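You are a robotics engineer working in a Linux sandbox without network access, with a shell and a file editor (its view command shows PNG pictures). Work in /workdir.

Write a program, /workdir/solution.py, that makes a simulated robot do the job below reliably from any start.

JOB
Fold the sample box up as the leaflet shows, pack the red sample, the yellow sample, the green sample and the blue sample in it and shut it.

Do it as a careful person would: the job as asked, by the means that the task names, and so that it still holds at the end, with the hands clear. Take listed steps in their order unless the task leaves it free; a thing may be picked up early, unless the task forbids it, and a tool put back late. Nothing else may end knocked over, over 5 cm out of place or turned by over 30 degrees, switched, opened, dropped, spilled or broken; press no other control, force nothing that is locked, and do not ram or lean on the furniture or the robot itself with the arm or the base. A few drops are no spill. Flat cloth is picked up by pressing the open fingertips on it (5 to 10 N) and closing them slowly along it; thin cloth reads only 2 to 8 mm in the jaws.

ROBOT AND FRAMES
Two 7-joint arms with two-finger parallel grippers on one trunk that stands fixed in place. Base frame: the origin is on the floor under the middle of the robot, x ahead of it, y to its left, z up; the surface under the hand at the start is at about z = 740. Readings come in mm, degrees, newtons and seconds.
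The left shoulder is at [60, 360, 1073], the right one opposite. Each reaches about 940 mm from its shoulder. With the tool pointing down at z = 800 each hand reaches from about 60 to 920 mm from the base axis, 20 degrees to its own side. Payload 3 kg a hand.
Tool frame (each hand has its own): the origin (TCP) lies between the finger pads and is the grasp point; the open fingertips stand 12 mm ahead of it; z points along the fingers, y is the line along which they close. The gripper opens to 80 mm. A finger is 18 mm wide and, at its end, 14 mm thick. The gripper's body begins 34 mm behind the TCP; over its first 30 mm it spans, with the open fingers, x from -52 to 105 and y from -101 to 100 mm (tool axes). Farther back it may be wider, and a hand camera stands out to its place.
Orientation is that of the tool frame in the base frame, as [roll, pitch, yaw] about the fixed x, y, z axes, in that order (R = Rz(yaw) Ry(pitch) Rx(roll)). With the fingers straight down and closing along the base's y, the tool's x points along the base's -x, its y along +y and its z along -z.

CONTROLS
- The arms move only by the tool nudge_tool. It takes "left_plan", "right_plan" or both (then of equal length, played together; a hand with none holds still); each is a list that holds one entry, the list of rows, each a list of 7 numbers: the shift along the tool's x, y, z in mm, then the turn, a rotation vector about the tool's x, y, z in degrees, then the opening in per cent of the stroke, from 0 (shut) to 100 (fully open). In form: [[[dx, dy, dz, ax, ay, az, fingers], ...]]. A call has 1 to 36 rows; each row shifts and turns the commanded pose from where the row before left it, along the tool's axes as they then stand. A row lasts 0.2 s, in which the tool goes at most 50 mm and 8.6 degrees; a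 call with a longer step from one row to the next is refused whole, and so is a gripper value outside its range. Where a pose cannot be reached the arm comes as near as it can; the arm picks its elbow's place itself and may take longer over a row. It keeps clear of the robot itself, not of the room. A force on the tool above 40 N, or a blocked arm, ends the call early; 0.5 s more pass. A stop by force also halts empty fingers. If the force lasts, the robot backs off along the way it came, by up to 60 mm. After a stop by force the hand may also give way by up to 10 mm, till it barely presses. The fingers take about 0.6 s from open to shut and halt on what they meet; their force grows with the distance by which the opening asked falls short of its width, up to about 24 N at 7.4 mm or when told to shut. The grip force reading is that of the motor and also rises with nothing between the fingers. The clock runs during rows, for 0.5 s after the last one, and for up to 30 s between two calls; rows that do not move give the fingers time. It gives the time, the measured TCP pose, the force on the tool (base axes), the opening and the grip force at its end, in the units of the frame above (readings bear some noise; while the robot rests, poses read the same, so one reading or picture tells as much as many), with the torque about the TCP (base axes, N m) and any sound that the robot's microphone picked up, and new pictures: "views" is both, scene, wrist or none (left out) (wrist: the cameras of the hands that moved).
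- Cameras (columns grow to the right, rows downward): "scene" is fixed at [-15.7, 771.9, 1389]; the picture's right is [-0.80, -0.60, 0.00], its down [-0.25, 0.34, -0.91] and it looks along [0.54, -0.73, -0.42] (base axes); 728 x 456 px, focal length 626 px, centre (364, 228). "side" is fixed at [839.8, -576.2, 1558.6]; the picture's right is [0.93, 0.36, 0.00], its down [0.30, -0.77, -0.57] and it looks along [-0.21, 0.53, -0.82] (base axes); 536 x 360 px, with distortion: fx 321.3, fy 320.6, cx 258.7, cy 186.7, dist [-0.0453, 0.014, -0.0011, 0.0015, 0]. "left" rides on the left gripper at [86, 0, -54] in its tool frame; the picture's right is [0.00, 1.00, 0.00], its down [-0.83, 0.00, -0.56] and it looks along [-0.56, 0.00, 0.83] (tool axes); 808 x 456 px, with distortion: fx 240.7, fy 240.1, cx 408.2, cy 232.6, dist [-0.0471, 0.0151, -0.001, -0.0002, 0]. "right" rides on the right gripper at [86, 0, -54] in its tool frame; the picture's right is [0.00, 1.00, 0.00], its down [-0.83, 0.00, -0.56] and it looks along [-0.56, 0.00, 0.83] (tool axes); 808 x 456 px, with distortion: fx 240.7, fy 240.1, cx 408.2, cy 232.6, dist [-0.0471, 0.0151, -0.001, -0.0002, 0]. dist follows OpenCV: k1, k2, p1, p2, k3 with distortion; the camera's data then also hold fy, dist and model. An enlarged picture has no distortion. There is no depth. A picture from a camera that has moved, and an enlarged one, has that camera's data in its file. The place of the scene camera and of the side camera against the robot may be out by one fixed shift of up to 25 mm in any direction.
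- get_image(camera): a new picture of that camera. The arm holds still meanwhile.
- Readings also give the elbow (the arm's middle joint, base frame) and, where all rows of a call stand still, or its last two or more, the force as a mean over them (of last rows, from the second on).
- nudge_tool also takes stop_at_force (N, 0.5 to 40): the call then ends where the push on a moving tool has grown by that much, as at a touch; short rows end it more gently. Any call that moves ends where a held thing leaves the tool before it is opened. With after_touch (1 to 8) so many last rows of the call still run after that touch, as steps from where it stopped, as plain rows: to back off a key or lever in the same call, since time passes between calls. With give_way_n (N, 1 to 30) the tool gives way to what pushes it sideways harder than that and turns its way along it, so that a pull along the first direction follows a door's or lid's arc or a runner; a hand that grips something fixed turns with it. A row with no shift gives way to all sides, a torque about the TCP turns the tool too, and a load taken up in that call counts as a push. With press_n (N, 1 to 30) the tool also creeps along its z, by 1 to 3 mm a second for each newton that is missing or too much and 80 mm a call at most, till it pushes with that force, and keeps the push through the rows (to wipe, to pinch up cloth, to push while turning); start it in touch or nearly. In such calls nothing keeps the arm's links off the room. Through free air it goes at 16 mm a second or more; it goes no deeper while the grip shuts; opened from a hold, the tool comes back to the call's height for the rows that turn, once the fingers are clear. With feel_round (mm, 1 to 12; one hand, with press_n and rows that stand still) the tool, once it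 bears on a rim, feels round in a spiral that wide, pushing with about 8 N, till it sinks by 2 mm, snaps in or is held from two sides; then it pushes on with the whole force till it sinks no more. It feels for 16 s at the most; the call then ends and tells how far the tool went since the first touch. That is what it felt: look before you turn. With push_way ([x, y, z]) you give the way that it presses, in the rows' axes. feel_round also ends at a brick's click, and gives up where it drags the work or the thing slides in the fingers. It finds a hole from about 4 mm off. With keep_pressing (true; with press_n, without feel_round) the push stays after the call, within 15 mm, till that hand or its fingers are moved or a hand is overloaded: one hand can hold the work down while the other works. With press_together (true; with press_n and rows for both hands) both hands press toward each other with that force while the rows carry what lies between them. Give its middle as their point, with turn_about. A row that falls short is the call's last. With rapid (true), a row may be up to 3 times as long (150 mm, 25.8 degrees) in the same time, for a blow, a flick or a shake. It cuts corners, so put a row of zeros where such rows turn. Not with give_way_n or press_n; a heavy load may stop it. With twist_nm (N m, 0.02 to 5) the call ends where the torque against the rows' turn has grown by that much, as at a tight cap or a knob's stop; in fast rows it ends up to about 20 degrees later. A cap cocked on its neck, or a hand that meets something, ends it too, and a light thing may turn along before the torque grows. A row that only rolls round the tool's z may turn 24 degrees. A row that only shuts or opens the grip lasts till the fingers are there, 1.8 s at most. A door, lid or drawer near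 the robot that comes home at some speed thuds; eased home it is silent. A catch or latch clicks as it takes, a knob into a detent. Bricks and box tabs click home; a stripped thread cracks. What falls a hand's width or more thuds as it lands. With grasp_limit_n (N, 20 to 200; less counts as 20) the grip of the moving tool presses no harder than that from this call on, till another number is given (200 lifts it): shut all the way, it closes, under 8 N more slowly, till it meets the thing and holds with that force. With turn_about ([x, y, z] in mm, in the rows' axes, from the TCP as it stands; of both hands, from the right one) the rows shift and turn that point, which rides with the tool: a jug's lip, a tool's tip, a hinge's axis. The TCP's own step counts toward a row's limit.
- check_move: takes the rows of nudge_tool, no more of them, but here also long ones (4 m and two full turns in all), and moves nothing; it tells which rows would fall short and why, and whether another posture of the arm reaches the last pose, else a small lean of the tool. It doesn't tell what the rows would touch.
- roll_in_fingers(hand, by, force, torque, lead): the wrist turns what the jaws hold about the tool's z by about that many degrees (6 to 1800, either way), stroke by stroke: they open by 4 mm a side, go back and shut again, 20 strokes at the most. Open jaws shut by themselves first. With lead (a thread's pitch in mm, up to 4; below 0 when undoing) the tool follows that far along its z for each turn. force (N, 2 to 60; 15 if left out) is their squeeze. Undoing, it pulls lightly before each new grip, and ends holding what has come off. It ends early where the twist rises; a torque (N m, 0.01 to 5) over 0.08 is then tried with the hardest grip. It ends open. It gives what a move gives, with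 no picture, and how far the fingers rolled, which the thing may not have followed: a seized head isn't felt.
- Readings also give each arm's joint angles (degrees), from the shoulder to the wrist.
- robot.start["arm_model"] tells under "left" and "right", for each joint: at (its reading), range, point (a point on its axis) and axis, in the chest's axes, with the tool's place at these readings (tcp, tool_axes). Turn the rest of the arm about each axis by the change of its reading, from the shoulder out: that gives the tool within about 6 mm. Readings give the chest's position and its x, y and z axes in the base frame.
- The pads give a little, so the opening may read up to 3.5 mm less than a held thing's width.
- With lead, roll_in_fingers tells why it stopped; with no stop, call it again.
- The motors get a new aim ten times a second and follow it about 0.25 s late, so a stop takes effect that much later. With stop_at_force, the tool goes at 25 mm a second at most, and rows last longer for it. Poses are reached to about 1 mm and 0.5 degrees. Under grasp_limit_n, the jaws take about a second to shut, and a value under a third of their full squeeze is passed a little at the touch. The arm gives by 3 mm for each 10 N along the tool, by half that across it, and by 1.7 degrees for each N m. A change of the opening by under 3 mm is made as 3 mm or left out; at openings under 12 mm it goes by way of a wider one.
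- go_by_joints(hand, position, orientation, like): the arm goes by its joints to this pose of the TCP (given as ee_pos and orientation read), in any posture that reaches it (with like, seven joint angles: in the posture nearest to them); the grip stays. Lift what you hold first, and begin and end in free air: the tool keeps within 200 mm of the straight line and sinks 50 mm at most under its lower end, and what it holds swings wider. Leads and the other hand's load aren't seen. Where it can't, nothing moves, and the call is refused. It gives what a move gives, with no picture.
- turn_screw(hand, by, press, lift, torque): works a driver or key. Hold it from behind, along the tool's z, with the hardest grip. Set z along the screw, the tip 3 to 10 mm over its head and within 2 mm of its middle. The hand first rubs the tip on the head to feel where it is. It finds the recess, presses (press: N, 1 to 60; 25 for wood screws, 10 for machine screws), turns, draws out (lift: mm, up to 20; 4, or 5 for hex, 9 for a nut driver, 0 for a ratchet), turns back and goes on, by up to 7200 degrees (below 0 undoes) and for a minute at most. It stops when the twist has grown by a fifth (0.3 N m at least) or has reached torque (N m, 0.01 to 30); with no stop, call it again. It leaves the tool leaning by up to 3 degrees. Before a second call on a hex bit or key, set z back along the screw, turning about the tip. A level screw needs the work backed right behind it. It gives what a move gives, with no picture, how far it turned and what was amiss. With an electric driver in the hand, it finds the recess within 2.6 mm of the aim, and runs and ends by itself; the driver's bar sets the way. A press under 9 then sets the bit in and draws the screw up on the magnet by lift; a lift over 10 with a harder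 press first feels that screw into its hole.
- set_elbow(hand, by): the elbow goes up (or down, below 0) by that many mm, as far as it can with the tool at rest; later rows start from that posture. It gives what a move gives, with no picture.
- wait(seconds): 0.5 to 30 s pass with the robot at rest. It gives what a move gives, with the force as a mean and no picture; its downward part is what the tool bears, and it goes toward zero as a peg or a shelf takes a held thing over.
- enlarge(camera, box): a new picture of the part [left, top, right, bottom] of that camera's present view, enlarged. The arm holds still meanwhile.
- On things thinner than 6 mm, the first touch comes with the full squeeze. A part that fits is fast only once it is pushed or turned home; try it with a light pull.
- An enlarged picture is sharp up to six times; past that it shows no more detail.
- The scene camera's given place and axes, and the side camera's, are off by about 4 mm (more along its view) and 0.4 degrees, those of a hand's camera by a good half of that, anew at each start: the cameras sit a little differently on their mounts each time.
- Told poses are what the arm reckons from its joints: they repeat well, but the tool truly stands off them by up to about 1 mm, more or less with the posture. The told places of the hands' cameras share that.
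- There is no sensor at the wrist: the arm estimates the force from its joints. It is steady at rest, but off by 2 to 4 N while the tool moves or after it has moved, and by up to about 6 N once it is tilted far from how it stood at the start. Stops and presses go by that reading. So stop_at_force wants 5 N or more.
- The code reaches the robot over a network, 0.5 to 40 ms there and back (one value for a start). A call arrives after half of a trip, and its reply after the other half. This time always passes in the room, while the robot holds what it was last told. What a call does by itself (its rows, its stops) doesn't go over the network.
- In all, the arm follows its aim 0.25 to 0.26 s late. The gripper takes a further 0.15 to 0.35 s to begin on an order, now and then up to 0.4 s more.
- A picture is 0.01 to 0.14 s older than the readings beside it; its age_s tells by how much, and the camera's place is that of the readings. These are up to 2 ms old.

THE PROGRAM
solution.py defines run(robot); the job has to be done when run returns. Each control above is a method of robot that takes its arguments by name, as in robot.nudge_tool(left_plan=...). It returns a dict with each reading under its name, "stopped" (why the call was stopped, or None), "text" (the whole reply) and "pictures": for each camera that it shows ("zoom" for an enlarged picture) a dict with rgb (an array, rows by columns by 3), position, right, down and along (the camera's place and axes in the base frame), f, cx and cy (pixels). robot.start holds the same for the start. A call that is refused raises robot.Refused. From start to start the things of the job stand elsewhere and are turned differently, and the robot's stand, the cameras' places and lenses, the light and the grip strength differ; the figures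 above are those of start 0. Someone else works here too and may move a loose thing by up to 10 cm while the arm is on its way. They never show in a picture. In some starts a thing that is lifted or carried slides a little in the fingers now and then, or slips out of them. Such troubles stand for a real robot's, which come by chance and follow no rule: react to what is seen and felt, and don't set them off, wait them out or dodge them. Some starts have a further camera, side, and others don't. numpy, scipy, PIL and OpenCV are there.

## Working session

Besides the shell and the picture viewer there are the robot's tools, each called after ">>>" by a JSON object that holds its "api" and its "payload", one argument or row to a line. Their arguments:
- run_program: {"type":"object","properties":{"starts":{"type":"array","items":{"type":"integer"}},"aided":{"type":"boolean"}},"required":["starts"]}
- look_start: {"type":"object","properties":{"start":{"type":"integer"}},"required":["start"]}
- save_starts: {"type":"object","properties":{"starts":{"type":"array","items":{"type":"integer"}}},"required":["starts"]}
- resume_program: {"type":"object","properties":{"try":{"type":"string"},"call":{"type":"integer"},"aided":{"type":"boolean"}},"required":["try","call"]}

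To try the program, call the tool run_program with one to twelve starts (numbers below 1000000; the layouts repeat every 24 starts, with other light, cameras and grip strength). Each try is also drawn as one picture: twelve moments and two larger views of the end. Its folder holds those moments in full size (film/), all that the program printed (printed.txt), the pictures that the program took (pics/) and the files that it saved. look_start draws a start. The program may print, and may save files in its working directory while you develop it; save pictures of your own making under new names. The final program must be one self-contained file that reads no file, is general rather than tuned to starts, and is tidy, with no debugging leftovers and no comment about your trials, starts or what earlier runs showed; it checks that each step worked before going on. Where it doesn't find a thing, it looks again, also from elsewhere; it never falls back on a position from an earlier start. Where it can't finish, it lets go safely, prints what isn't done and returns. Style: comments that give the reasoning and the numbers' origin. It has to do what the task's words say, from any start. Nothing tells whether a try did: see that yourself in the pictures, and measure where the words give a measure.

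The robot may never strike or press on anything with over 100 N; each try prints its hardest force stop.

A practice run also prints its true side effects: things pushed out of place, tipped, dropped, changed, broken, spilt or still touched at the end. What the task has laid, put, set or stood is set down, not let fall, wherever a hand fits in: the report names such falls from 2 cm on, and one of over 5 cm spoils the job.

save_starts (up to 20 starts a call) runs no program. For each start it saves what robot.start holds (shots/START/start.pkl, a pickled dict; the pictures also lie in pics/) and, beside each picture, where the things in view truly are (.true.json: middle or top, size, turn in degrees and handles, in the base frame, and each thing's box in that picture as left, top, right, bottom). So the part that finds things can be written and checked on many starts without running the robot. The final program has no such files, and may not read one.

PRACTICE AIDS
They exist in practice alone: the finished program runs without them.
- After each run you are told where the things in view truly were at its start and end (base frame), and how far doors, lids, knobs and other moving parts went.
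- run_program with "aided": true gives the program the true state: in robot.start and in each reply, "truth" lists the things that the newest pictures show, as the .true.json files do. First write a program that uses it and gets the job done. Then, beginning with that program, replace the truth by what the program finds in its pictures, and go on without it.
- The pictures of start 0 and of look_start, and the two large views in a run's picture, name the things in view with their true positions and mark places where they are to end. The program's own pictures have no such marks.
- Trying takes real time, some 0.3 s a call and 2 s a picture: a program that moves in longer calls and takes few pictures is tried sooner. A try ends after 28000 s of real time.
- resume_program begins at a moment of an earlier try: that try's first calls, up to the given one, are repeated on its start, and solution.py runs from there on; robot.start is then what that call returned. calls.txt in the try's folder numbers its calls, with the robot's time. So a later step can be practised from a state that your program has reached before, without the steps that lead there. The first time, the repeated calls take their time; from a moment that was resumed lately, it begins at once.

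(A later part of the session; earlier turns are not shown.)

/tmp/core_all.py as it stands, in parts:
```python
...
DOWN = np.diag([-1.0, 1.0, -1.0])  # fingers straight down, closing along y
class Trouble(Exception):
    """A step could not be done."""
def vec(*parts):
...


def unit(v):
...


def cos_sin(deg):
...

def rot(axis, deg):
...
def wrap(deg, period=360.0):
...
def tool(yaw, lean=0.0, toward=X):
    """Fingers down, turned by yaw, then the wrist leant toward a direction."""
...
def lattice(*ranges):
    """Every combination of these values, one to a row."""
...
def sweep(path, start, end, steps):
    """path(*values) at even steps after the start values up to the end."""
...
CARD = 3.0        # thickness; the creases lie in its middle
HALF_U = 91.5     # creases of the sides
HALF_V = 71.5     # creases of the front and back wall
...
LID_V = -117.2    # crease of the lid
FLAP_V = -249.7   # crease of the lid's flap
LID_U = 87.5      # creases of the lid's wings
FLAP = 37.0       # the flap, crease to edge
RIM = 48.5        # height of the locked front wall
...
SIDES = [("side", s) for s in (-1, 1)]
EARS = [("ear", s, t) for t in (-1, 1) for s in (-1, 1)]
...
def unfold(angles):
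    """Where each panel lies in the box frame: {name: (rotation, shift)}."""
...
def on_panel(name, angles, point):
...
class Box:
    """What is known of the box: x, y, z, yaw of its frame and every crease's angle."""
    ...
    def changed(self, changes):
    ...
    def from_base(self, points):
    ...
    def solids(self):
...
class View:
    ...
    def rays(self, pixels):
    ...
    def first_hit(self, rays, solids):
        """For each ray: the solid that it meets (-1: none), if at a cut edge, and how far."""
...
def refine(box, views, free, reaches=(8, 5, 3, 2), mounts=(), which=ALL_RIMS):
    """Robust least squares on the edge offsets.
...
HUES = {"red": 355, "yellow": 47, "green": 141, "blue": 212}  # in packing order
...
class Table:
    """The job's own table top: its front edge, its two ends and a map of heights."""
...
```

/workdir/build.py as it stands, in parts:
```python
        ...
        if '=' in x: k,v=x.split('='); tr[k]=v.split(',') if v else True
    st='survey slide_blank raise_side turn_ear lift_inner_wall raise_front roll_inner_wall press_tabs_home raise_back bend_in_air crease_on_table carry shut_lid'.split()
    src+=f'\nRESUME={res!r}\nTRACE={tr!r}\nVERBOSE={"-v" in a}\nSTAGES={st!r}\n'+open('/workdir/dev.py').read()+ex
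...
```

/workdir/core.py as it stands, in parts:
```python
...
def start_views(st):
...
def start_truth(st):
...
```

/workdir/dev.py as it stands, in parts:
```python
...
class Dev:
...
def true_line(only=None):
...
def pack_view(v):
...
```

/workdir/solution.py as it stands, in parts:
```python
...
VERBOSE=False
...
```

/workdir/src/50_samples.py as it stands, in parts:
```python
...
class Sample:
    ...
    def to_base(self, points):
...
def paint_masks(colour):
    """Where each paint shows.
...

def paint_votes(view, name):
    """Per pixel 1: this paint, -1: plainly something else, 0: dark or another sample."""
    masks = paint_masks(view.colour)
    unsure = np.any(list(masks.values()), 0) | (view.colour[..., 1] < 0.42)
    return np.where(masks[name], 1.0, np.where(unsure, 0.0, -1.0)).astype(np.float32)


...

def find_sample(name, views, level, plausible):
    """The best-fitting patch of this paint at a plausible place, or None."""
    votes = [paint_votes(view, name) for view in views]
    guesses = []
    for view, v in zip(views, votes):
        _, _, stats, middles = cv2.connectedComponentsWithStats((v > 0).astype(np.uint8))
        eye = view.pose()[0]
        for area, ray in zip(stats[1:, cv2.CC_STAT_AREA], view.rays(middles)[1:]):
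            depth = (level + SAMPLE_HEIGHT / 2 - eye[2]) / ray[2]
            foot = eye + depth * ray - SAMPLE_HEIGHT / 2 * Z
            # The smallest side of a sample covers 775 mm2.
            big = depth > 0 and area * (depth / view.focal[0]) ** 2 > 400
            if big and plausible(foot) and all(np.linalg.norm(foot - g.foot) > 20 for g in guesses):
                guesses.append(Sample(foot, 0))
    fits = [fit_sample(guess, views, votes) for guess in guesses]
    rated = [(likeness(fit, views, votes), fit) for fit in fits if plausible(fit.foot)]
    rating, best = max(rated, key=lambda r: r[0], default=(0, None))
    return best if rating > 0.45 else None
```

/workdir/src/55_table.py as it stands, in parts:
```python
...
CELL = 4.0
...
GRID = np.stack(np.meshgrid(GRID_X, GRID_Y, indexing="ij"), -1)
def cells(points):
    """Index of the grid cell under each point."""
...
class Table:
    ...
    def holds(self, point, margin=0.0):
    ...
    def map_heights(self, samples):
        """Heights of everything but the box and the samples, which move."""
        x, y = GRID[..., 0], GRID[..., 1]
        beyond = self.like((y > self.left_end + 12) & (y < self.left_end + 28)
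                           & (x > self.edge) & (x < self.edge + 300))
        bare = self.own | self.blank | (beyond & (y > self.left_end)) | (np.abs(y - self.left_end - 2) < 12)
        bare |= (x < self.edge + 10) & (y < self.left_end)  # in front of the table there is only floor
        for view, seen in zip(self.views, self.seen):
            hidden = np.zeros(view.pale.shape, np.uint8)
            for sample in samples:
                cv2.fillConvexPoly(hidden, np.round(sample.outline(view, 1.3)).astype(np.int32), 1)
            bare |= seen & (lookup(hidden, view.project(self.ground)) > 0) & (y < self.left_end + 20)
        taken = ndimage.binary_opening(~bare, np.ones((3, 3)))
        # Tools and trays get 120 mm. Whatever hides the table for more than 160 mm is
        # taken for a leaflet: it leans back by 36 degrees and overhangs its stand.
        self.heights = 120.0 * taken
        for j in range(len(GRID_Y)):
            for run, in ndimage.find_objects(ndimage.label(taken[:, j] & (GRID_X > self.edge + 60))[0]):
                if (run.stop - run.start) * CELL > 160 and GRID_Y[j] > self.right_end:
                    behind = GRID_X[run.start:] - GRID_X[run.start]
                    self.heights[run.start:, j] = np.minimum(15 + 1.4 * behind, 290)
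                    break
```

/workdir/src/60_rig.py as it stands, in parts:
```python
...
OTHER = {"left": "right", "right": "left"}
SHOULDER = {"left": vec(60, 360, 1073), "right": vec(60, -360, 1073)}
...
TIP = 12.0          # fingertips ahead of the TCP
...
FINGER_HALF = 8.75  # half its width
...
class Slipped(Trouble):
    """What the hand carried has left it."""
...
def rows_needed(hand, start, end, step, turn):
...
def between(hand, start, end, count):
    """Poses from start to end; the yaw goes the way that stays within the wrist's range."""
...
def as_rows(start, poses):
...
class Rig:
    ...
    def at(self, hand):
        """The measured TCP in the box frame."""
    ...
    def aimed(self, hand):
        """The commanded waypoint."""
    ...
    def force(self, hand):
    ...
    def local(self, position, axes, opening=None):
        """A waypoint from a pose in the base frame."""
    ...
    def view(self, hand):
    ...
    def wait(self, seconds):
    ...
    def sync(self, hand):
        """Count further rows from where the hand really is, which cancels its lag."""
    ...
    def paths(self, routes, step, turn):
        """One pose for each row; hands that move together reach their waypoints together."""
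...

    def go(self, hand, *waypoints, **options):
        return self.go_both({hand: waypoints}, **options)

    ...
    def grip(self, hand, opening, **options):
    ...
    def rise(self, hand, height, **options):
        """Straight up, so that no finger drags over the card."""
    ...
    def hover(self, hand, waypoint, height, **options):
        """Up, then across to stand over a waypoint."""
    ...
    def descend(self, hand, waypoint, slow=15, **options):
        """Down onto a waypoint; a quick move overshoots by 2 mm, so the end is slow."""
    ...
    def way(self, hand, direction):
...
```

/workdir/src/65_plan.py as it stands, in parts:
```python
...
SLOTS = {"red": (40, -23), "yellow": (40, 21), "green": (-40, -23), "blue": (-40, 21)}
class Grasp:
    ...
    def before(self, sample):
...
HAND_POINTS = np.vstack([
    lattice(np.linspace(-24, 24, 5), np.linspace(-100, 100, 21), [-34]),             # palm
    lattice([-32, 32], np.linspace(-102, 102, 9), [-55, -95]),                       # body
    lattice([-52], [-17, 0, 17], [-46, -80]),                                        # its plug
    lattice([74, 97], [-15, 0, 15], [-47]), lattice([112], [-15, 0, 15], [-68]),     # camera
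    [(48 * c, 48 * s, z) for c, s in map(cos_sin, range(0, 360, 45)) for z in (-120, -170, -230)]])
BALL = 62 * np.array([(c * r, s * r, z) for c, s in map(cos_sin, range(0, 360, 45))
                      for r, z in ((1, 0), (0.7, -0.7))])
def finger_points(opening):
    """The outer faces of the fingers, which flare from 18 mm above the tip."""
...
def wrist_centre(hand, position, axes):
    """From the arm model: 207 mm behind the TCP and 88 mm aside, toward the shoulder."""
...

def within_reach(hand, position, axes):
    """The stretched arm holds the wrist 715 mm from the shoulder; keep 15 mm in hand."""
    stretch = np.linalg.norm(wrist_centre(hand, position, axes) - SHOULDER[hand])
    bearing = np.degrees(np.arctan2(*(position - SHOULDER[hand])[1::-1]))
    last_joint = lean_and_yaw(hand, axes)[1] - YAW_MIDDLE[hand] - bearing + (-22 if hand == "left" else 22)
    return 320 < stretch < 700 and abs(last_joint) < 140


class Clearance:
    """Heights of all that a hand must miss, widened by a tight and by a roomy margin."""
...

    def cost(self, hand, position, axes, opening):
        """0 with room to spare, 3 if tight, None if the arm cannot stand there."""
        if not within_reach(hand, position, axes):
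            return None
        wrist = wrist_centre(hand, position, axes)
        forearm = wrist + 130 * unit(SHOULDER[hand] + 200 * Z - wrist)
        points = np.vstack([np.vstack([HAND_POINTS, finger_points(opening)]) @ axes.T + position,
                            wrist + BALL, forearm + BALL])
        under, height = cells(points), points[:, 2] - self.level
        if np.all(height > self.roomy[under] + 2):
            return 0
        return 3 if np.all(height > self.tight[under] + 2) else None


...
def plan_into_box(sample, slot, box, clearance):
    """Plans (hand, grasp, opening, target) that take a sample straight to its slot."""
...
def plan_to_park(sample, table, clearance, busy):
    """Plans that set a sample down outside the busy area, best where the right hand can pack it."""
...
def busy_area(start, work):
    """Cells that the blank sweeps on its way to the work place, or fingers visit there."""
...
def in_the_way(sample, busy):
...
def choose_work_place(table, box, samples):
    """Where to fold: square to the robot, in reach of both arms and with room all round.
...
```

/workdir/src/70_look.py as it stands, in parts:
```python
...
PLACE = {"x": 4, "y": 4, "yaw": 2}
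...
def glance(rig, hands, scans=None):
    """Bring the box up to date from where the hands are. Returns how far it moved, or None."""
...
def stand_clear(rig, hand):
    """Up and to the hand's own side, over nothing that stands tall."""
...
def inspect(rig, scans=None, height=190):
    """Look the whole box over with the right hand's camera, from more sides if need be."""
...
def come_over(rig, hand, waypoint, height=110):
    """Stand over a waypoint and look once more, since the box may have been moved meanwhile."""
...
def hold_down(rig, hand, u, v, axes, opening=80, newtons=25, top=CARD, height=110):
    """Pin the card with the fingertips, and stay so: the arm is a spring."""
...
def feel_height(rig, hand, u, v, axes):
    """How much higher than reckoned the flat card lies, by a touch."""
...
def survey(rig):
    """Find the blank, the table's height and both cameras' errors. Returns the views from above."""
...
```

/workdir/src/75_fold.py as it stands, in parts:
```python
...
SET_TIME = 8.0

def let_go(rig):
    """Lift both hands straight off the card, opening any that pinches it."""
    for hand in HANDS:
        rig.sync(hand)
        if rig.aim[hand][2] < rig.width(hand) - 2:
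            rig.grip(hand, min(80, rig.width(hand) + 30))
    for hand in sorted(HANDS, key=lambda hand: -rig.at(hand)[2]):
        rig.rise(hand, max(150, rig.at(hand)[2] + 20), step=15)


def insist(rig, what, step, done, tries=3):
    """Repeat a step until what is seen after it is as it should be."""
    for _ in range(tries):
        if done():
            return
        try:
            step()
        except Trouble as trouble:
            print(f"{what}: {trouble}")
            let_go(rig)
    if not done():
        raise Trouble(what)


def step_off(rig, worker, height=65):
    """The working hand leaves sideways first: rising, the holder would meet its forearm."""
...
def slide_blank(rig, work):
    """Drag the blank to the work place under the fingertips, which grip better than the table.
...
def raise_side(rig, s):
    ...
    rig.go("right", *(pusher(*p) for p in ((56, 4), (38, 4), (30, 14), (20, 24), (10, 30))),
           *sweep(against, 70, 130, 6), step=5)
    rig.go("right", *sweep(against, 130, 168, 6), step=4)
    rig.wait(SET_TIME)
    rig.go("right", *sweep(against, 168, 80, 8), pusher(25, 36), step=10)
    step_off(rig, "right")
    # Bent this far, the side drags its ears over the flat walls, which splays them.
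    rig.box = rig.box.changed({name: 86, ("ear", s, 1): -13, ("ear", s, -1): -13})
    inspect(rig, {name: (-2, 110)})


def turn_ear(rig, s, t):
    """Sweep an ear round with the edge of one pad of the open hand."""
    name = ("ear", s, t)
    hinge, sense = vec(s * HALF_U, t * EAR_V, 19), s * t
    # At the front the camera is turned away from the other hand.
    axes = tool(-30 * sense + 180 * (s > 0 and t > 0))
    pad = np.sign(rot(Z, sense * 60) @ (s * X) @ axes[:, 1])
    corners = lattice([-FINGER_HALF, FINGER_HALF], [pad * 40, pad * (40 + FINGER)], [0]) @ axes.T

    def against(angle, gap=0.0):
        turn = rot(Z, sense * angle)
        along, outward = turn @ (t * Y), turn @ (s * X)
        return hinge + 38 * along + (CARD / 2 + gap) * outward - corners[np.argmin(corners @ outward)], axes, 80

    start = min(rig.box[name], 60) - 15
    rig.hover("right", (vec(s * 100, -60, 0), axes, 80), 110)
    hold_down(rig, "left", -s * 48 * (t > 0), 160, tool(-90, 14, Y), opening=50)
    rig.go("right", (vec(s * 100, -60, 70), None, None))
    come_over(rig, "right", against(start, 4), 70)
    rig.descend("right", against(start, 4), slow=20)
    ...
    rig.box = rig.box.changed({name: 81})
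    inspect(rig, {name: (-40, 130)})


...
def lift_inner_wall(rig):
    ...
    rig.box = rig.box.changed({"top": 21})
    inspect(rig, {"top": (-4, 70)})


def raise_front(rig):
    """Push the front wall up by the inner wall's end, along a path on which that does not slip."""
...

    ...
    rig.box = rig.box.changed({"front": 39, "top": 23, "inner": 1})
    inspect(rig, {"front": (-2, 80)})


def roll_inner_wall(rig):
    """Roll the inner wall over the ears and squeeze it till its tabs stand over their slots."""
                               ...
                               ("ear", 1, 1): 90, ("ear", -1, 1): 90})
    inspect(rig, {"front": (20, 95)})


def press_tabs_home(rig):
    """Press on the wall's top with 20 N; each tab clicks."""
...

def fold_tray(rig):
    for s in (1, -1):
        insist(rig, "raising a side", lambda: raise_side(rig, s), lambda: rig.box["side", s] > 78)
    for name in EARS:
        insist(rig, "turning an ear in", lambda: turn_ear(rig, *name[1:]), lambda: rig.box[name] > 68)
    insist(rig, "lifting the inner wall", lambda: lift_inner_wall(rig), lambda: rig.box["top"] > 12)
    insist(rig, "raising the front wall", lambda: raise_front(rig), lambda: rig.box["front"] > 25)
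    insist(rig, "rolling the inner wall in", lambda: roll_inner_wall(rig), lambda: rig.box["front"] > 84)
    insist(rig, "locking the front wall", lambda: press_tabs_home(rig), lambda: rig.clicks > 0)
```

```bash
cd /workdir; grep -l find_sample /tmp/*.py | grep -v core_all; grep -h "find_sample(" /tmp/t*.py; python3 - <<'E'
from core import *
for st in range(24):
    T=start_truth(st); b=T['sample box']
    V,r=start_views(st); box=Box(dict(x=b['centre'][0],y=b['centre'][1],z=740,yaw=wrap(b['yaw']-180)))
    for v in V: refine(box,[v],dict(x=.3,y=.3,yaw=.3),(16,10,6,4,3),mounts=[v.mount])
    tb=Table(V,box)
    print(st,f"edge{tb.edge:.0f} R{tb.right_end:.0f} L{tb.left_end:.0f} box({box['x']:.0f},{box['y']:.0f},{box['yaw']:.0f})",' '.join(f"{k[0]}({T[k+' sample']['centre'][0]:.0f},{T[k+' sample']['centre'][1]:.0f},{wrap(T[k+' sample']['yaw'],180):.0f})" for k in HUES), 'side' in r['pictures'])
E
```

```text
/tmp/t5.py
        s=find_sample(k,V,740,lambda p:tb.holds(p,-10)); tr=T[k+' sample']
0 edge504 R-580 L136 box(660,-165,-4) r(561,61,-65) y(805,85,39) g(733,71,75) b(659,139,34) True
1 edge496 R-576 L136 box(636,-224,10) r(534,48,71) y(719,43,2) g(640,13,-63) b(730,108,-12) True
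2 edge500 R-676 L32 box(629,-302,16) r(556,10,-87) y(594,-89,4) g(769,-119,-79) b(848,-84,35) True
3 edge504 R-580 L132 box(643,-192,-24) r(565,-1,0) y(761,11,35) g(755,111,13) b(595,72,-52) True
4 edge552 R-476 L236 box(725,-115,13) r(603,107,-53) y(762,138,-68) g(630,212,-54) b(922,167,40) True
5 edge548 R-528 L184 box(679,-192,10) r(829,-5,-24) y(731,60,-15) g(731,161,-9) b(842,92,84) True
6 edge496 R-680 L32 box(663,-309,-15) r(542,30,15) y(631,20,-38) g(535,-83,-81) b(639,-72,-45) True
7 edge504 R-680 L32 box(676,-297,-25) r(578,-58,-87) y(649,12,75) g(805,23,50) b(795,-80,-4) True
8 edge496 R-580 L136 box(650,-245,11) r(660,96,15) y(591,-15,47) g(753,-14,49) b(871,40,45) True
9 edge504 R-476 L232 box(703,-107,-6) r(743,130,-42) y(667,237,16) g(567,121,-30) b(820,129,-89) True
10 edge504 R-628 L84 box(651,-215,-4) r(590,57,80) y(539,-41,-81) g(696,89,-14) b(703,21,-24) True
11 edge544 R-480 L236 box(699,-31,-15) r(600,188,66) y(681,185,-86) g(916,159,11) b(762,209,7) True
12 edge500 R-680 L36 box(665,-275,-2) r(569,-59,75) y(895,-137,31) g(636,-43,75) b(739,-36,-82) True
13 edge544 R-680 L32 box(686,-272,-11) r(631,-23,75) y(768,-55,66) g(836,-105,-71) b(709,37,55) True
14 edge504 R-576 L132 box(630,-238,-8) r(576,124,50) y(766,-29,3) g(759,37,41) b(662,53,-59) True
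15 edge504 R-628 L84 box(685,-258,-10) r(594,-10,-75) y(529,-41,-74) g(714,4,-3) b(812,24,-9) True
16 edge500 R-580 L136 box(714,-124,1) r(554,130,-1) y(894,58,-73) g(542,24,-89) b(835,68,79) True
17 edge548 R-476 L236 box(708,-108,1) r(612,122,-38) y(747,193,75) g(734,108,26) b(834,86,89) True
18 edge504 R-576 L132 box(658,-235,12) r(591,36,42) y(831,70,68) g(641,122,77) b(699,-8,9) True
19 edge544 R-532 L184 box(735,-197,1) r(679,60,54) y(595,101,-72) g(831,22,72) b(783,117,85) True
20 edge500 R-680 L36 box(707,-303,-4) r(565,-110,10) y(817,-70,14) g(649,-30,10) b(753,34,-39) True
21 edge504 R-528 L184 box(618,-189,7) r(558,70,85) y(729,37,25) g(649,96,86) b(807,133,0) True
22 edge500 R-480 L232 box(701,-83,2) r(676,169,-54) y(572,238,-39) g(559,108,69) b(786,134,18) True
23 edge504 R-528 L184 box(671,-198,6) r(742,179,-84) y(668,96,-63) g(585,175,54) b(727,21,-7) True
```

View /workdir/start0/pics/000_scene.png

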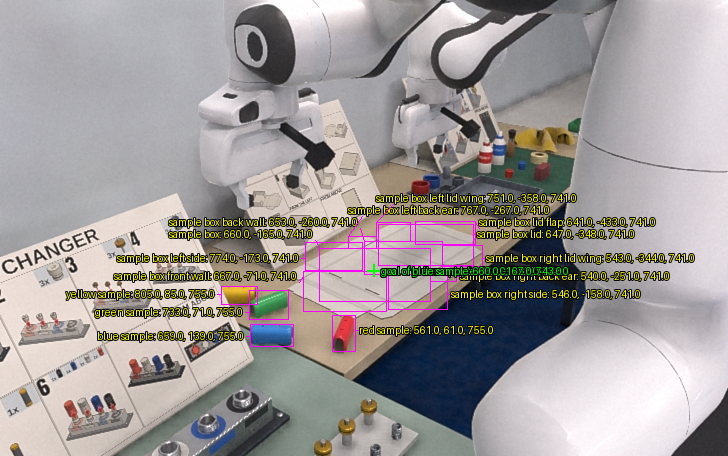

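```bash
cd /workdir
cat > src/80_lid.py <<'E'
# ---------------------------------------------------------------------------
# The back wall and the lid with its wings and flap
# ---------------------------------------------------------------------------

HIGH = 230.0  # clears the lid when it stands up
# For the wings and the flap: a point on the crease, the way out, the way along the crease.
HEMS = {("wing", 1): (vec(LID_U, -216, 0), X, -Y), ("wing", -1): (vec(-LID_U, -216, 0), -X, -Y),
        "flap": (vec(0, FLAP_V, 0), -Y, -X)}
LEANING = {"back": (-2, 95), "lid": (-4, 100)}


def raise_back(rig, work, length):
    """Tip the tray toward the left hand, so that the right gets a finger under the lid's end.

    length is how far that end lies from the back wall's crease.
    """
    def tipped(angle, opening=0):
        pivot, turn = vec(0, HALF_V + CARD / 2, 0), rot(X, -angle)
        return pivot + turn @ (vec(-20, 68.5, 40) - pivot), turn @ tool(0), opening

    axes, opening = tool(0, 40, -Y), 60 if rig.box["flap"] < 20 else 80

    def hook(v, z):
        """The tip of the lower pad at (v, z)."""
        return vec(20, v, z) - TIP * axes[:, 2] + opening / 2 * axes[:, 1], axes, opening

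    def arc(angle, radius=length - 20):
        c, s = cos_sin(angle)
        return hook(-HALF_V - radius * c, radius * s)

    rig.hover("right", hook(-85 - length, 0), HIGH)
    come_over(rig, "left", tipped(0, 40), 110)
    rig.descend("left", tipped(0, 40))
    rig.grip("left", 0)
    if not 5 < rig.width("left") < 13:
        raise Trouble("the front wall is not in the jaws")
    # The hold serves to set the box square again, which the folding has nudged.
    rig.box = rig.box.changed({key: work[key] for key in PLACE})
    rig.go("left", tipped(0), step=6, turn=3)
    rig.hover("right", hook(-85 - length, 0), HIGH)
    rig.go("left", *sweep(tipped, 0, 15, 5), step=5, turn=3)
    rig.go("right", hook(-80 - length, 75), step=20)
    rig.sync("right")
    under = 21 if rig.box["flap"] < 20 else 24
    hooked = 32 if rig.box["flap"] < 20 else 45
    rig.go("right", arc(under), *sweep(arc, under, hooked, 3), step=10)
    rig.go("left", *sweep(tipped, 15, 0, 5), (tipped(0)[0] - 3 * Z, None, None), step=4, turn=3)
    rig.go("right", *sweep(arc, hooked, 98, 12), step=12)
    rig.wait(SET_TIME)
    rig.go("right", *sweep(arc, 98, 37, 9), arc(37, length + 30), arc(50, length + 80), step=15)
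    rig.grip("left", 50)
    rig.rise("left", 110, step=20)
    rig.box = rig.box.changed({"back": 42, "lid": 5})


def bend_in_air(rig, name):
    """Pinch a wing or the flap of the leaning lid and turn the hand about its crease."""
    hinge, outward, along = HEMS[name]
    # The fingers come 30 degrees off a wing's crease: any squarer, the arm would not reach.
    cone, aside = (90, 0) if name == "flap" else (30, FINGER_HALF)

    def pinch(back, angle, lift=0.0, opening=0):
        c, s = cos_sin(angle)
        spoke = c * outward + s * Z
        c, s = cos_sin(cone)
        behind, x = c * along + s * spoke, s * along - c * spoke
        turn, shift = unfold({"back": back})["lid"]
        return (turn @ (hinge + 24 * spoke + lift * Z + TIP * behind - aside * x) + shift,
                turn @ np.stack([x, np.cross(x, behind), -behind], 1), opening)

    rig.hover("right", pinch(35, 45, 60, 80), HIGH)
    hold_down(rig, "left", 0, 20, tool(-90), newtons=20)
    # The open hand comes down half turned and a little too deep, so the lid meets its pad.
    lean = rig.box["back"] + 0.75 * rig.box["lid"] - 10
    rig.go("right", pinch(lean, 45, 60, 80), step=20)
    rig.sync("right")
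    rig.go("right", pinch(lean, 45, 0, 80), step=10)
    rig.grip("right", 0)
    if not 0.5 < rig.width("right") < 6:
        raise Trouble("the card is not in the jaws")
    # By the flap, which comes last, the lid is laid down again.
    end = 0 if name == "flap" else 45
    rig.go("right", *sweep(pinch, (lean, 45), (end, 98), 8), step=12)
    rig.wait(5 if name == "flap" else 0.5)
    rig.grip("right", 50)
    rig.shift("right", -60 * rig.aimed("right")[1][:, 2], step=20)
    rig.rise("left", 110, step=20)
    rig.box = rig.box.changed({name: 50, **({"back": 6, "lid": 5} if name == "flap" else {})})


def crease_on_table(rig, name):
    """Lay a wing or the flap over onto the lid with one fingertip, the table backing the lid."""
    hinge, outward, _ = HEMS[name]
    # A wing must keep 95 degrees to pass inside the side. The flap must keep under 90: the
    # box has no latch, and only the flap's spring against the front wall holds the lid.
    if name == "flap":
        axes, first, lead, furthest = tool(0), 44, 2, 126
    else:
        axes, first, lead, furthest, hinge = tool(90), 31, 5, 165, hinge + 36 * Y

    def pad(out, z):
        """The outer pad so far beyond the crease, its tip so far above it."""
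        return hinge + (out - 25) * outward + (z + TIP + CARD / 2) * Z, axes, 50

    def against(angle):
        """Leading a little, since the pushed lid gives way."""
        c, s = cos_sin(angle)
        return pad(26 * c + CARD / 2 * s - lead * min(1, (180 - angle) / 60), 26 * s - CARD / 2 * c)

    rig.hover("right", pad(42, first), 130)
    hold_down(rig, "left", 0, -20, tool(-90), newtons=28)
    glance(rig, ["right"])
    rig.descend("right", pad(42, first))
    rig.go("right", pad(22, first), *sweep(against, 80, furthest, 8), step=4)
    rig.wait(SET_TIME)
    rig.go("right", *sweep(against, furthest, 90, 6), pad(12, 28), step=8)
    step_off(rig, "right", 100)
    rig.box = rig.box.changed({name: 0.59 * furthest})


def fold_lid(rig, work):
    """Back wall up, wings and flap in. They set only on the table, so the wall goes up twice."""
    def leaning():
        return rig.box["back"] + rig.box["lid"] > 35

    insist(rig, "raising the back wall", lambda: raise_back(rig, work, -FLAP_V + FLAP - HALF_V), leaning, LEANING, HIGH)
    for name in HEMS:
        insist(rig, "bending a wing or the flap", lambda: bend_in_air(rig, name),
               lambda: rig.box[name] > 35, {**LEANING, name: (-4, 110)}, HIGH)
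    for name, least in (("flap", 64), (("wing", 1), 91), (("wing", -1), 91)):
        insist(rig, "creasing a wing or the flap", lambda: crease_on_table(rig, name),
               lambda: rig.box[name] > least, {name: (20, 130)})
    insist(rig, "raising the back wall", lambda: raise_back(rig, work, -FLAP_V - HALF_V), leaning, LEANING, HIGH)


def shut_lid(rig):
    """The right hand swings the lid over while the left steadies the box, then tucks the flap in."""
    def on_lid(back, lid, lean=30):
        """The shut fingertips on the lid's outer face, 95 mm from its crease."""
        axes = tool(90, lean, -Y)
        turn, shift = unfold({"back": back, "lid": lid})["lid"]
        point = turn @ vec(0, LID_V - 95, -CARD / 2) + shift
        return point - TIP * axes[:, 2] - 7.5 * abs(turn[:, 2] @ axes[:, 0]) * turn[:, 2], axes, 0

    def corner(v, z):
        """The left hand, leaning back, with its fingertips' lowest corner at (v, z)."""
        axes = tool(-90, 25, Y)
        return vec(0, v, z) - axes @ vec(-FINGER_HALF, 0, TIP), axes, 80

    def on_flap(angle):
        _, v, z = on_panel("flap", {"back": 90.5, "lid": 69, "flap": angle}, (0, FLAP_V - FLAP, -CARD / 2))
        return corner(v - 1.2, z - 2.7)

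    back, lid = rig.box["back"] - 5, rig.box["lid"] - 4
    lean = np.clip(80 - 0.52 * (back + lid), 30, 60)
    behind, axes, _ = on_lid(back, lid, lean)
    rig.hover("right", (behind + vec(0, -45, 100), axes, 0), HIGH)
    hold_down(rig, "left", 0, 70, tool(-90, 45, Y), newtons=20, top=RIM)
    behind, axes, _ = on_lid(back, lid, lean)
    rig.go("right", (behind + vec(0, -45, 100), axes, 0), (behind + vec(0, -40, 5), axes, 0), step=20)
    rig.sync("right")
    upright = min(lid + 8, 58)
    rig.go("right", on_lid(back, lid, lean), *sweep(on_lid, (back, lid, lean), (88, upright, 30), 8),
           *sweep(on_lid, (88, upright), (90.5, 58), 6), step=12)
    # Straight up first: a finger that slid on the wall would drag the box along.
    rig.shift("left", 12 * Z, step=4)
    rig.shift("left", 40 * Y, step=10)
    rig.go("left", corner(95, 62), step=5)
    rig.go("right", on_lid(90.5, 69), step=6)
    rig.go("left", on_flap(rig.box["flap"]), *sweep(on_flap, rig.box["flap"], 102, 5), step=3, hold=1)
    for angle in (75, 81):
        rig.go("right", on_lid(90, angle), step=4, hold=1)
        if rig.force("right")[2] > 15:
            raise Trouble("the lid jams")
    rig.shift("left", vec(0, 30, 10), step=10)
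    rig.shift("left", vec(0, 60, 60), step=20)
    # A little past level: the lid comes up again by some degrees.
    for angle in (86, 90, 93, 96):
        rig.go("right", on_lid(90, angle), step=4, hold=1)
        if rig.force("right")[2] > 12:
            break
    rig.wait(SET_TIME)
    rig.go("right", on_lid(90, 88), on_lid(90, 80), step=2)
    rig.shift("right", vec(0, -50, 80), step=10)
    rig.box = rig.box.changed({"back": 88, "lid": 93, "flap": 86})
E
cat > src/85_pack.py <<'E'
# ---------------------------------------------------------------------------
# Moving the samples
# ---------------------------------------------------------------------------

class Job:
    """All that is known of the table and the samples."""

    def __init__(self, robot):
        self.rig = Rig(robot)
        self.table = self.work = None
        self.samples = {}

    def clearance(self, without=None):
        others = [sample for name, sample in self.samples.items() if name != without]
        return Clearance(self.table, self.rig.box, others)

    def is_packed(self, name):
        """Both ends lie within the walls."""
        ends = self.rig.box.from_base(self.samples[name].to_base([(-34, 0, 0), (34, 0, 0)]))
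        return np.all(np.abs(ends[:, :2]) < (HALF_U, 62))

    def see(self, name, views, near=None):
        """Update a sample from these views. Returns whether it was found."""
        def plausible(foot):
            return self.table.holds(foot, -25) and (near is None or np.linalg.norm((foot - near)[:2]) < 140)

        box = self.rig.box
        found = find_sample(name, views, box, self.table.level, plausible)
        if found and np.all(np.abs(box.from_base(found.foot)[:2]) < (HALF_U, HALF_V)):
            found = find_sample(name, views, box, self.table.level + CARD, plausible)
        if found:
            self.samples[name] = found
        return found is not None


def stand_aside(rig, hand):
    """Out of the other hand's way, wherever on the table that works."""
    side = 1 if hand == "left" else -1
    rig.rise(hand, HIGH + 50)
    rig.hover(hand, rig.local(vec(440, side * 470, rig.box["z"] + HIGH + 50), DOWN), 0)


def search(job, name):
    """Look for a sample from above, from one place after another along the table."""
    rig, table = job.rig, job.table
    for x, y, yaw in ((40, -90, 0), (40, -300, 0), (130, -200, 60), (130, -200, -60), (40, -500, 0)):
        position = vec(table.edge + x, table.left_end + y, table.level + 300)
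        hand = "right" if position[1] < 50 else "left"
        stand_aside(rig, OTHER[hand])
        rig.hover(hand, rig.local(position, tool(yaw), 80), 300, hold=1)
        if job.see(name, [rig.view(hand)]):
            return
    raise Trouble(f"the {name} sample is not to be seen")


def travel_height(hand, start, end, clearance, least):
    """The lowest height at which the hand, and a sample under it, miss everything on their way."""
    count = rows_needed(hand, start, end, 15, 10)
    for height in np.arange(least, 330, 20):
        ends = [(vec(*pose[0][:2], clearance.level + height), *pose[1:]) for pose in (start, end)]
        if all(clearance.passes(hand, *pose) for pose in between(hand, *ends, count)):
            return height
    return 330


def come_above(job, name, hand, grasp, opening):
    """Stand over a sample and see it from close by. Returns whether it still lies as planned for."""
    rig, planned = job.rig, job.samples[name]
    pose = (*grasp.before(planned), opening)
    stand_aside(rig, OTHER[hand])
    height = travel_height(hand, rig.aim[hand], pose, job.clearance(), 130)
    rig.hover(hand, rig.local(*pose), height)
    for above in (110, 70):
        rig.go(hand, rig.local(pose[0] + above * Z, *pose[1:]), step=25, hold=1)
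        if not job.see(name, [rig.view(hand)], planned.foot):
            search(job, name)
            return False
        # A sample looks alike from either end; keep the end that the plan counts on.
        seen = job.samples[name]
        seen.yaw = planned.yaw + wrap(seen.yaw - planned.yaw, 180)
        if np.linalg.norm(seen.foot - planned.foot) > 10 or abs(seen.yaw - planned.yaw) > 15:
            return False
        pose = (*grasp.before(seen), opening)
    return True


def carry(job, name, plan):
    """Take a sample and set it down at the plan's target. Returns whether it got there."""
    rig, (hand, grasp, opening, target) = job.rig, plan
    if not come_above(job, name, hand, grasp, opening):
        return False
    sample, clearance = job.samples[name], job.clearance(name)
    rig.go(hand, rig.local(*grasp.before(sample), opening), step=8, stop_at_force=10)
    if np.linalg.norm(rig.at(hand) - rig.local(*grasp.before(sample))[0]) > 5:
        rig.rise(hand, 110, step=20)
        return False
    rig.grip(hand, 0, grasp_limit_n=20)
    width = rig.width(hand)
    held, placed = ((*grasp.held(s), 0) for s in (sample, target))
    try:
        if abs(width - grasp.size) > 9:
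            raise Slipped(f"the jaws stand {width:.0f} mm apart")
        # As low as may be, in case it slips.
        height = travel_height(hand, (*held[:2], width), (*placed[:2], width), clearance, 40)
        rig.rise(hand, height, step=10, carrying=True)
        rig.hover(hand, rig.local(*placed), height, step=25, turn=6, carrying=True)
        if rig.width(hand) < width - 9:
            raise Slipped("the jaws are empty")
        # Down till it bears, since it may have slid in the fingers.
        rig.go(hand, rig.local(placed[0] + 16 * Z, None), step=10, carrying=True)
        rig.sync(hand)
        rig.go(hand, rig.local(placed[0] - 5 * Z, None), step=3, stop_at_force=6, carrying=True)
    except Slipped as slip:
        print(f"the {name} sample: {slip}")
        rig.grip(hand, opening, grasp_limit_n=200)
        rig.rise(hand, 130, step=20)
        if not job.see(name, [rig.view(hand)]):
            search(job, name)
        return False
    rig.grip(hand, min(80, width + 8), grasp_limit_n=200)
    rig.rise(hand, 110, step=12)
    job.samples[name] = target
    rig.grip(hand, 80)
    if not job.see(name, [rig.view(hand)], target.foot):
        search(job, name)
    return True


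def feasible(job, name, plans):
    """The first plan whose poses the arm itself says it reaches, or None."""
    rig, sample = job.rig, job.samples[name]
    for plan in plans[:8]:
        hand, grasp, opening, target = plan
        stand_aside(rig, OTHER[hand])
        route = [rig.local(position + above * Z, axes, opening)
                 for position, axes in (grasp.before(sample), grasp.held(target)) for above in (110, 0, 110)]
        if rig.reaches(hand, route):
            return plan
    return None


def clear_the_way(job):
    """Set aside the samples that lie where the blank or the fingers will come."""
    busy = busy_area(job.rig.box, job.work)
    for _ in range(10):
        names = [name for name, sample in job.samples.items() if in_the_way(sample, busy)]
        if not names:
            return
        for name in sorted(names, key=lambda name: -job.samples[name].foot[1]):
            plan = feasible(job, name, plan_to_park(job.samples[name], job.table, job.clearance(name), busy))
            if plan:
                carry(job, name, plan)
                break
    raise Trouble("a sample stays in the way")


def pack(job, name):
    """Straight into the box, or first to a better place if it lies badly for that."""
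    rig = job.rig
    for _ in range(8):
        if job.is_packed(name):
            return
        sample, clearance = job.samples[name], job.clearance(name)
        around = np.zeros(GRID.shape[:2], bool)
        around[cells(rig.box.to_base(lattice(range(-115, 116, 2), range(-300, 96, 2), [0])))] = True
        plan = (feasible(job, name, plan_into_box(sample, SLOTS[name], rig.box, clearance))
                or feasible(job, name, plan_to_park(sample, job.table, clearance, around)))
        if plan:
            carry(job, name, plan)
        else:
            search(job, name)
    raise Trouble(f"packing the {name} sample")
E
cat > src/90_run.py <<'E'
# ---------------------------------------------------------------------------
# The job
# ---------------------------------------------------------------------------

def get_ready(job):
    """Find everything, make room and slide the blank to where both arms can work on it."""
    rig = job.rig
    overview = survey(rig)
    job.table = Table(overview, rig.box)
    for name in HUES:
        if not job.see(name, overview):
            search(job, name)
    job.table.map_heights(job.samples.values())
    job.work = choose_work_place(job.table, rig.box, job.samples.values())
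    rig.sink["left"] += feel_height(rig, "left", 0, 95, tool(-90))
    clear_the_way(job)
    slide_blank(rig, job.work)


def pack_all(job):
    for name in HUES:
        pack(job, name)


def shut(job):
    rig = job.rig
    insist(rig, "shutting the lid", lambda: shut_lid(rig),
           lambda: rig.box["back"] > 80 and rig.box["back"] + rig.box["lid"] > 172, LEANING, HIGH)


def run(robot):
    job = Job(robot)
    steps = [("finding the things", lambda: get_ready(job)),
             ("folding the tray", lambda: fold_tray(job.rig)),
             ("folding the lid", lambda: fold_lid(job.rig, job.work)),
             ("packing the samples", lambda: pack_all(job)),
             ("shutting the lid", lambda: shut(job))]
    while steps:
        try:
            steps[0][1]()
        except (Trouble, robot.Refused) as trouble:
            print(f"Stopped at: {trouble}. Not done: {', '.join(what for what, _ in steps)}.")
            let_go(job.rig)
            return
        del steps[0]
    print("The box is folded, packed and shut.")
E
python3 - <<'E'
import re
def sub(f,a,b,n=1):
    s=open(f).read(); assert s.count(a)>=1,(f,a); 
    if n==1: assert s.count(a)==1,(f,a,s.count(a))
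    open(f,'w').write(s.replace(a,b))
f='/workdir/src/75_fold.py'
sub(f,'''def insist(rig, what, step, done, tries=3):
    """Repeat a step until what is seen after it is as it should be."""
    for _ in range(tries):
''','''def insist(rig, what, step, done, scans, height=190):
    """Repeat a step until what is seen after it is as it should be."""
    for _ in range(3):
''')
sub(f,'''            let_go(rig)
    if not done():''','''            let_go(rig)
        inspect(rig, scans, height)
    if not done():''')
for l in ['    inspect(rig, {name: (-2, 110)})\n','    inspect(rig, {name: (-40, 130)})\n','    inspect(rig, {"top": (-4, 70)})\n','    inspect(rig, {"front": (-2, 80)})\n','    inspect(rig, {"front": (20, 95)})\n']: sub(f,l,'')
s=open(f).read(); s=s[:s.index('def fold_tray')]+'''def fold_tray(rig):
    for name in SIDES[::-1]:
        insist(rig, "raising a side", lambda: raise_side(rig, name[1]),
               lambda: rig.box[name] > 78, {name: (-2, 110)})
    for name in EARS:
        insist(rig, "turning an ear in", lambda: turn_ear(rig, *name[1:]),
               lambda: rig.box[name] > 68, {name: (-40, 130)})
    insist(rig, "lifting the inner wall", lambda: lift_inner_wall(rig),
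           lambda: rig.box["top"] > 12, {"top": (-4, 70)})
    insist(rig, "raising the front wall", lambda: raise_front(rig),
           lambda: rig.box["front"] > 25, {"front": (-2, 80)})
    insist(rig, "rolling the inner wall in", lambda: roll_inner_wall(rig),
           lambda: rig.box["front"] > 84, {"front": (20, 95)})
    insist(rig, "locking the front wall", lambda: press_tabs_home(rig), lambda: rig.clicks > 0, {})
'''
open(f,'w').write(s)
f='/workdir/src/60_rig.py'
sub(f,'''    def go(self, hand, *waypoints''','''    def reaches(self, hand, route):
        """Whether the robot says that the hand can follow this route."""
        rows = as_rows(self.aim[hand], self.paths({hand: route}, 200, 45)[hand])
        return "would fall short" not in self.robot.check_move(**{hand + "_plan": [rows]})["text"]

    def go(self, hand, *waypoints''')
f='/workdir/src/50_samples.py'
sub(f,'''def paint_votes(view, name):
    """Per pixel 1: this paint, -1: plainly something else, 0: dark or another sample."""
    masks = paint_masks(view.colour)
    unsure = np.any(list(masks.values()), 0) | (view.colour[..., 1] < 0.42)
''','''def paint_votes(view, name, box):
    """Per pixel 1: this paint, -1: plainly something else, 0: dark, or what may hide a sample."""
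    masks = paint_masks(view.colour)
    pixels = lattice(np.arange(2, view.width, 4), np.arange(2, view.height, 4))
    standing = [solid for solid in box.solids() if solid[1][2, 2] < 0.95]
    hidden = view.first_hit(view.rays(pixels), view.hands + standing)[0] >= 0
    hidden = cv2.resize(hidden.reshape(view.height // 4, -1).astype(np.uint8), (view.width, view.height))
    unsure = np.any(list(masks.values()), 0) | (view.colour[..., 1] < 0.42) | (hidden > 0)
''')
sub(f,'def find_sample(name, views, level, plausible):','def find_sample(name, views, box, level, plausible):')
sub(f,'paint_votes(view, name) for','paint_votes(view, name, box) for')
f='/workdir/src/65_plan.py'
sub(f,'''    def cost(self, hand, position, axes, opening):
        """0 with room to spare, 3 if tight, None if the arm cannot stand there."""
        if not within_reach(hand, position, axes):
            return None
        wrist = wrist_centre(hand, position, axes)
        forearm = wrist + 130 * unit(SHOULDER[hand] + 200 * Z - wrist)
        points = np.vstack([np.vstack([HAND_POINTS, finger_points(opening)]) @ axes.T + position,
                            wrist + BALL, forearm + BALL])
        under, height = cells(points), points[:, 2] - self.level
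        if np.all(height > self.roomy[under] + 2):
            return 0
        return 3 if np.all(height > self.tight[under] + 2) else None
''','''    def above(self, heights, points, gap):
        return np.all(points[:, 2] - self.level > heights[cells(points)] + gap)

    def cost(self, hand, position, axes, opening):
        """0 with room to spare, 3 if tight, None if the arm cannot stand there."""
        if not within_reach(hand, position, axes):
            return None
        points = arm_points(hand, position, axes, opening)
        return 0 if self.above(self.roomy, points, 2) else 3 if self.above(self.tight, points, 2) else None

    def passes(self, hand, position, axes, opening):
        """Whether the arm, and a sample that may hang in its jaws, go by with room to spare."""
        load = lattice(np.linspace(-40, 40, 9), np.linspace(-40, 40, 9), [-30]) + position
        return self.above(self.tight, np.vstack([arm_points(hand, position, axes, opening), load]), 10)
''')
sub(f,'''def within_reach(''','''def arm_points(hand, position, axes, opening):
    wrist = wrist_centre(hand, position, axes)
    forearm = wrist + 130 * unit(SHOULDER[hand] + 200 * Z - wrist)
    return np.vstack([np.vstack([HAND_POINTS, finger_points(opening)]) @ axes.T + position,
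                      wrist + BALL, forearm + BALL])


def within_reach(''')
f='/workdir/src/55_table.py'
sub(f,'''        # Tools and trays get''','''        # The samples' shadows leave specks.
        specks, count = ndimage.label(taken)
        beside = np.any([np.linalg.norm(GRID - sample.foot[:2], axis=2) < 70 for sample in samples], 0)
        for label in np.unique(specks[beside & taken]):
            if np.sum(specks == label) * CELL ** 2 < 1200:
                taken[specks == label] = False
        # Tools and trays get''')
sub(f,'specks, count = ndimage.label(taken)','specks = ndimage.label(taken)[0]')
E
cat >> dev.py <<'E'
_see=Job.see
def _s(job,name,views,near=None):
    t=time.time(); ok=_see(job,name,views,near); T=Dev.T.get(name+' sample'); s=job.samples.get(name)
    Dev.extra.setdefault('sees',[]).append(dict(n=Dev.n,name=name,views=[pack_view(v) for v in views],box=job.rig.box.state,ok=ok,fit=s and (s.foot,s.yaw),truth=T))
    if not ok: print(f'#{Dev.n} see {name} NONE')
    elif T:
        d=s.foot[:2]-T['centre'][:2]; a=wrap(s.yaw-T['yaw'],180)
        if VERBOSE or np.linalg.norm(d)>2.5 or abs(a)>4: print(f"#{Dev.n} see {name} d({d[0]:.1f},{d[1]:.1f},{a:.0f}) tilt{T.get('tilt')} {time.time()-t:.0f}s")
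    elif VERBOSE: print(f'#{Dev.n} see {name}',s.foot,round(s.yaw))
    return ok
Job.see=_s
_carry=carry
def carry(job,name,plan):
    h,g,o,t=plan; s=job.samples[name]
    print(f"   {h} cost{g.cost:.0f}{' E' if g.size>50 else ''} askew{g.askew} open{o} ({s.foot[0]:.0f},{s.foot[1]:.0f})->({t.foot[0]:.0f},{t.foot[1]:.0f},{t.yaw:.0f})")
    r=_carry(job,name,plan); T=Dev.T.get(name+' sample')
    if T: print('   ',r,'off',np.array(T['centre'])-t.foot,round(wrap(T['yaw']-t.yaw,180)),'tilt',T.get('tilt'),true_line(['BW']))
    return r
_mh=Table.map_heights
def _m(s,samples):
    _mh(s,samples); Dev.extra['table']=dict(views=[pack_view(v) for v in s.views],box=Dev.rig.box.state,heights=s.heights,samples={k:(v.foot,v.yaw) for k,v in Dev.job.samples.items()})
    print(f'   edge{s.edge:.0f} ends {s.right_end:.0f} {s.left_end:.0f}')
Table.map_heights=_m
E
sed -i 's/carry shut_lid/pack clear_the_way shut_lid/' build.py
cat > /tmp/e1.py <<'E'
def experiment(robot):
    job=Job(robot); rig=job.rig
    job.work=rig.box.changed({'x':595,'y':-170,'yaw':0})
    insist(rig, "locking the front wall", lambda: press_tabs_home(rig), lambda: rig.clicks > 0, {})
    fold_lid(rig,job.work)
    shut(job)
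E
./build.py; grep -n "Dev.n=0" dev.py
```

```text
2095 lines
105:    Dev.n=0; Dev.T={}; Dev.looks=[]; Dev.points={}; Dev.t0=time.time(); Dev.extra={}
```

```bash
cd /workdir; python3 - <<'E'
def sub(f,a,b):
    s=open(f).read(); assert s.count(a)>=1,(f,a); open(f,'w').write(s.replace(a,b))
sub('src/90_run.py','''    rig.sink["left"] += feel_height(rig, "left", 0, 95, tool(-90))
    clear_the_way(job)
    slide_blank(rig, job.work)
''','''    clear_the_way(job)
    slide_blank(rig, job.work)
    stand_clear(rig, "right")
    rig.sink["left"] += feel_height(rig, "left", 0, 95, tool(-90))
''')
sub('src/85_pack.py',', grasp_limit_n=200','')
sub('src/85_pack.py',', grasp_limit_n=20','')
E
./build.py -v
```

```text
2096 lines
```

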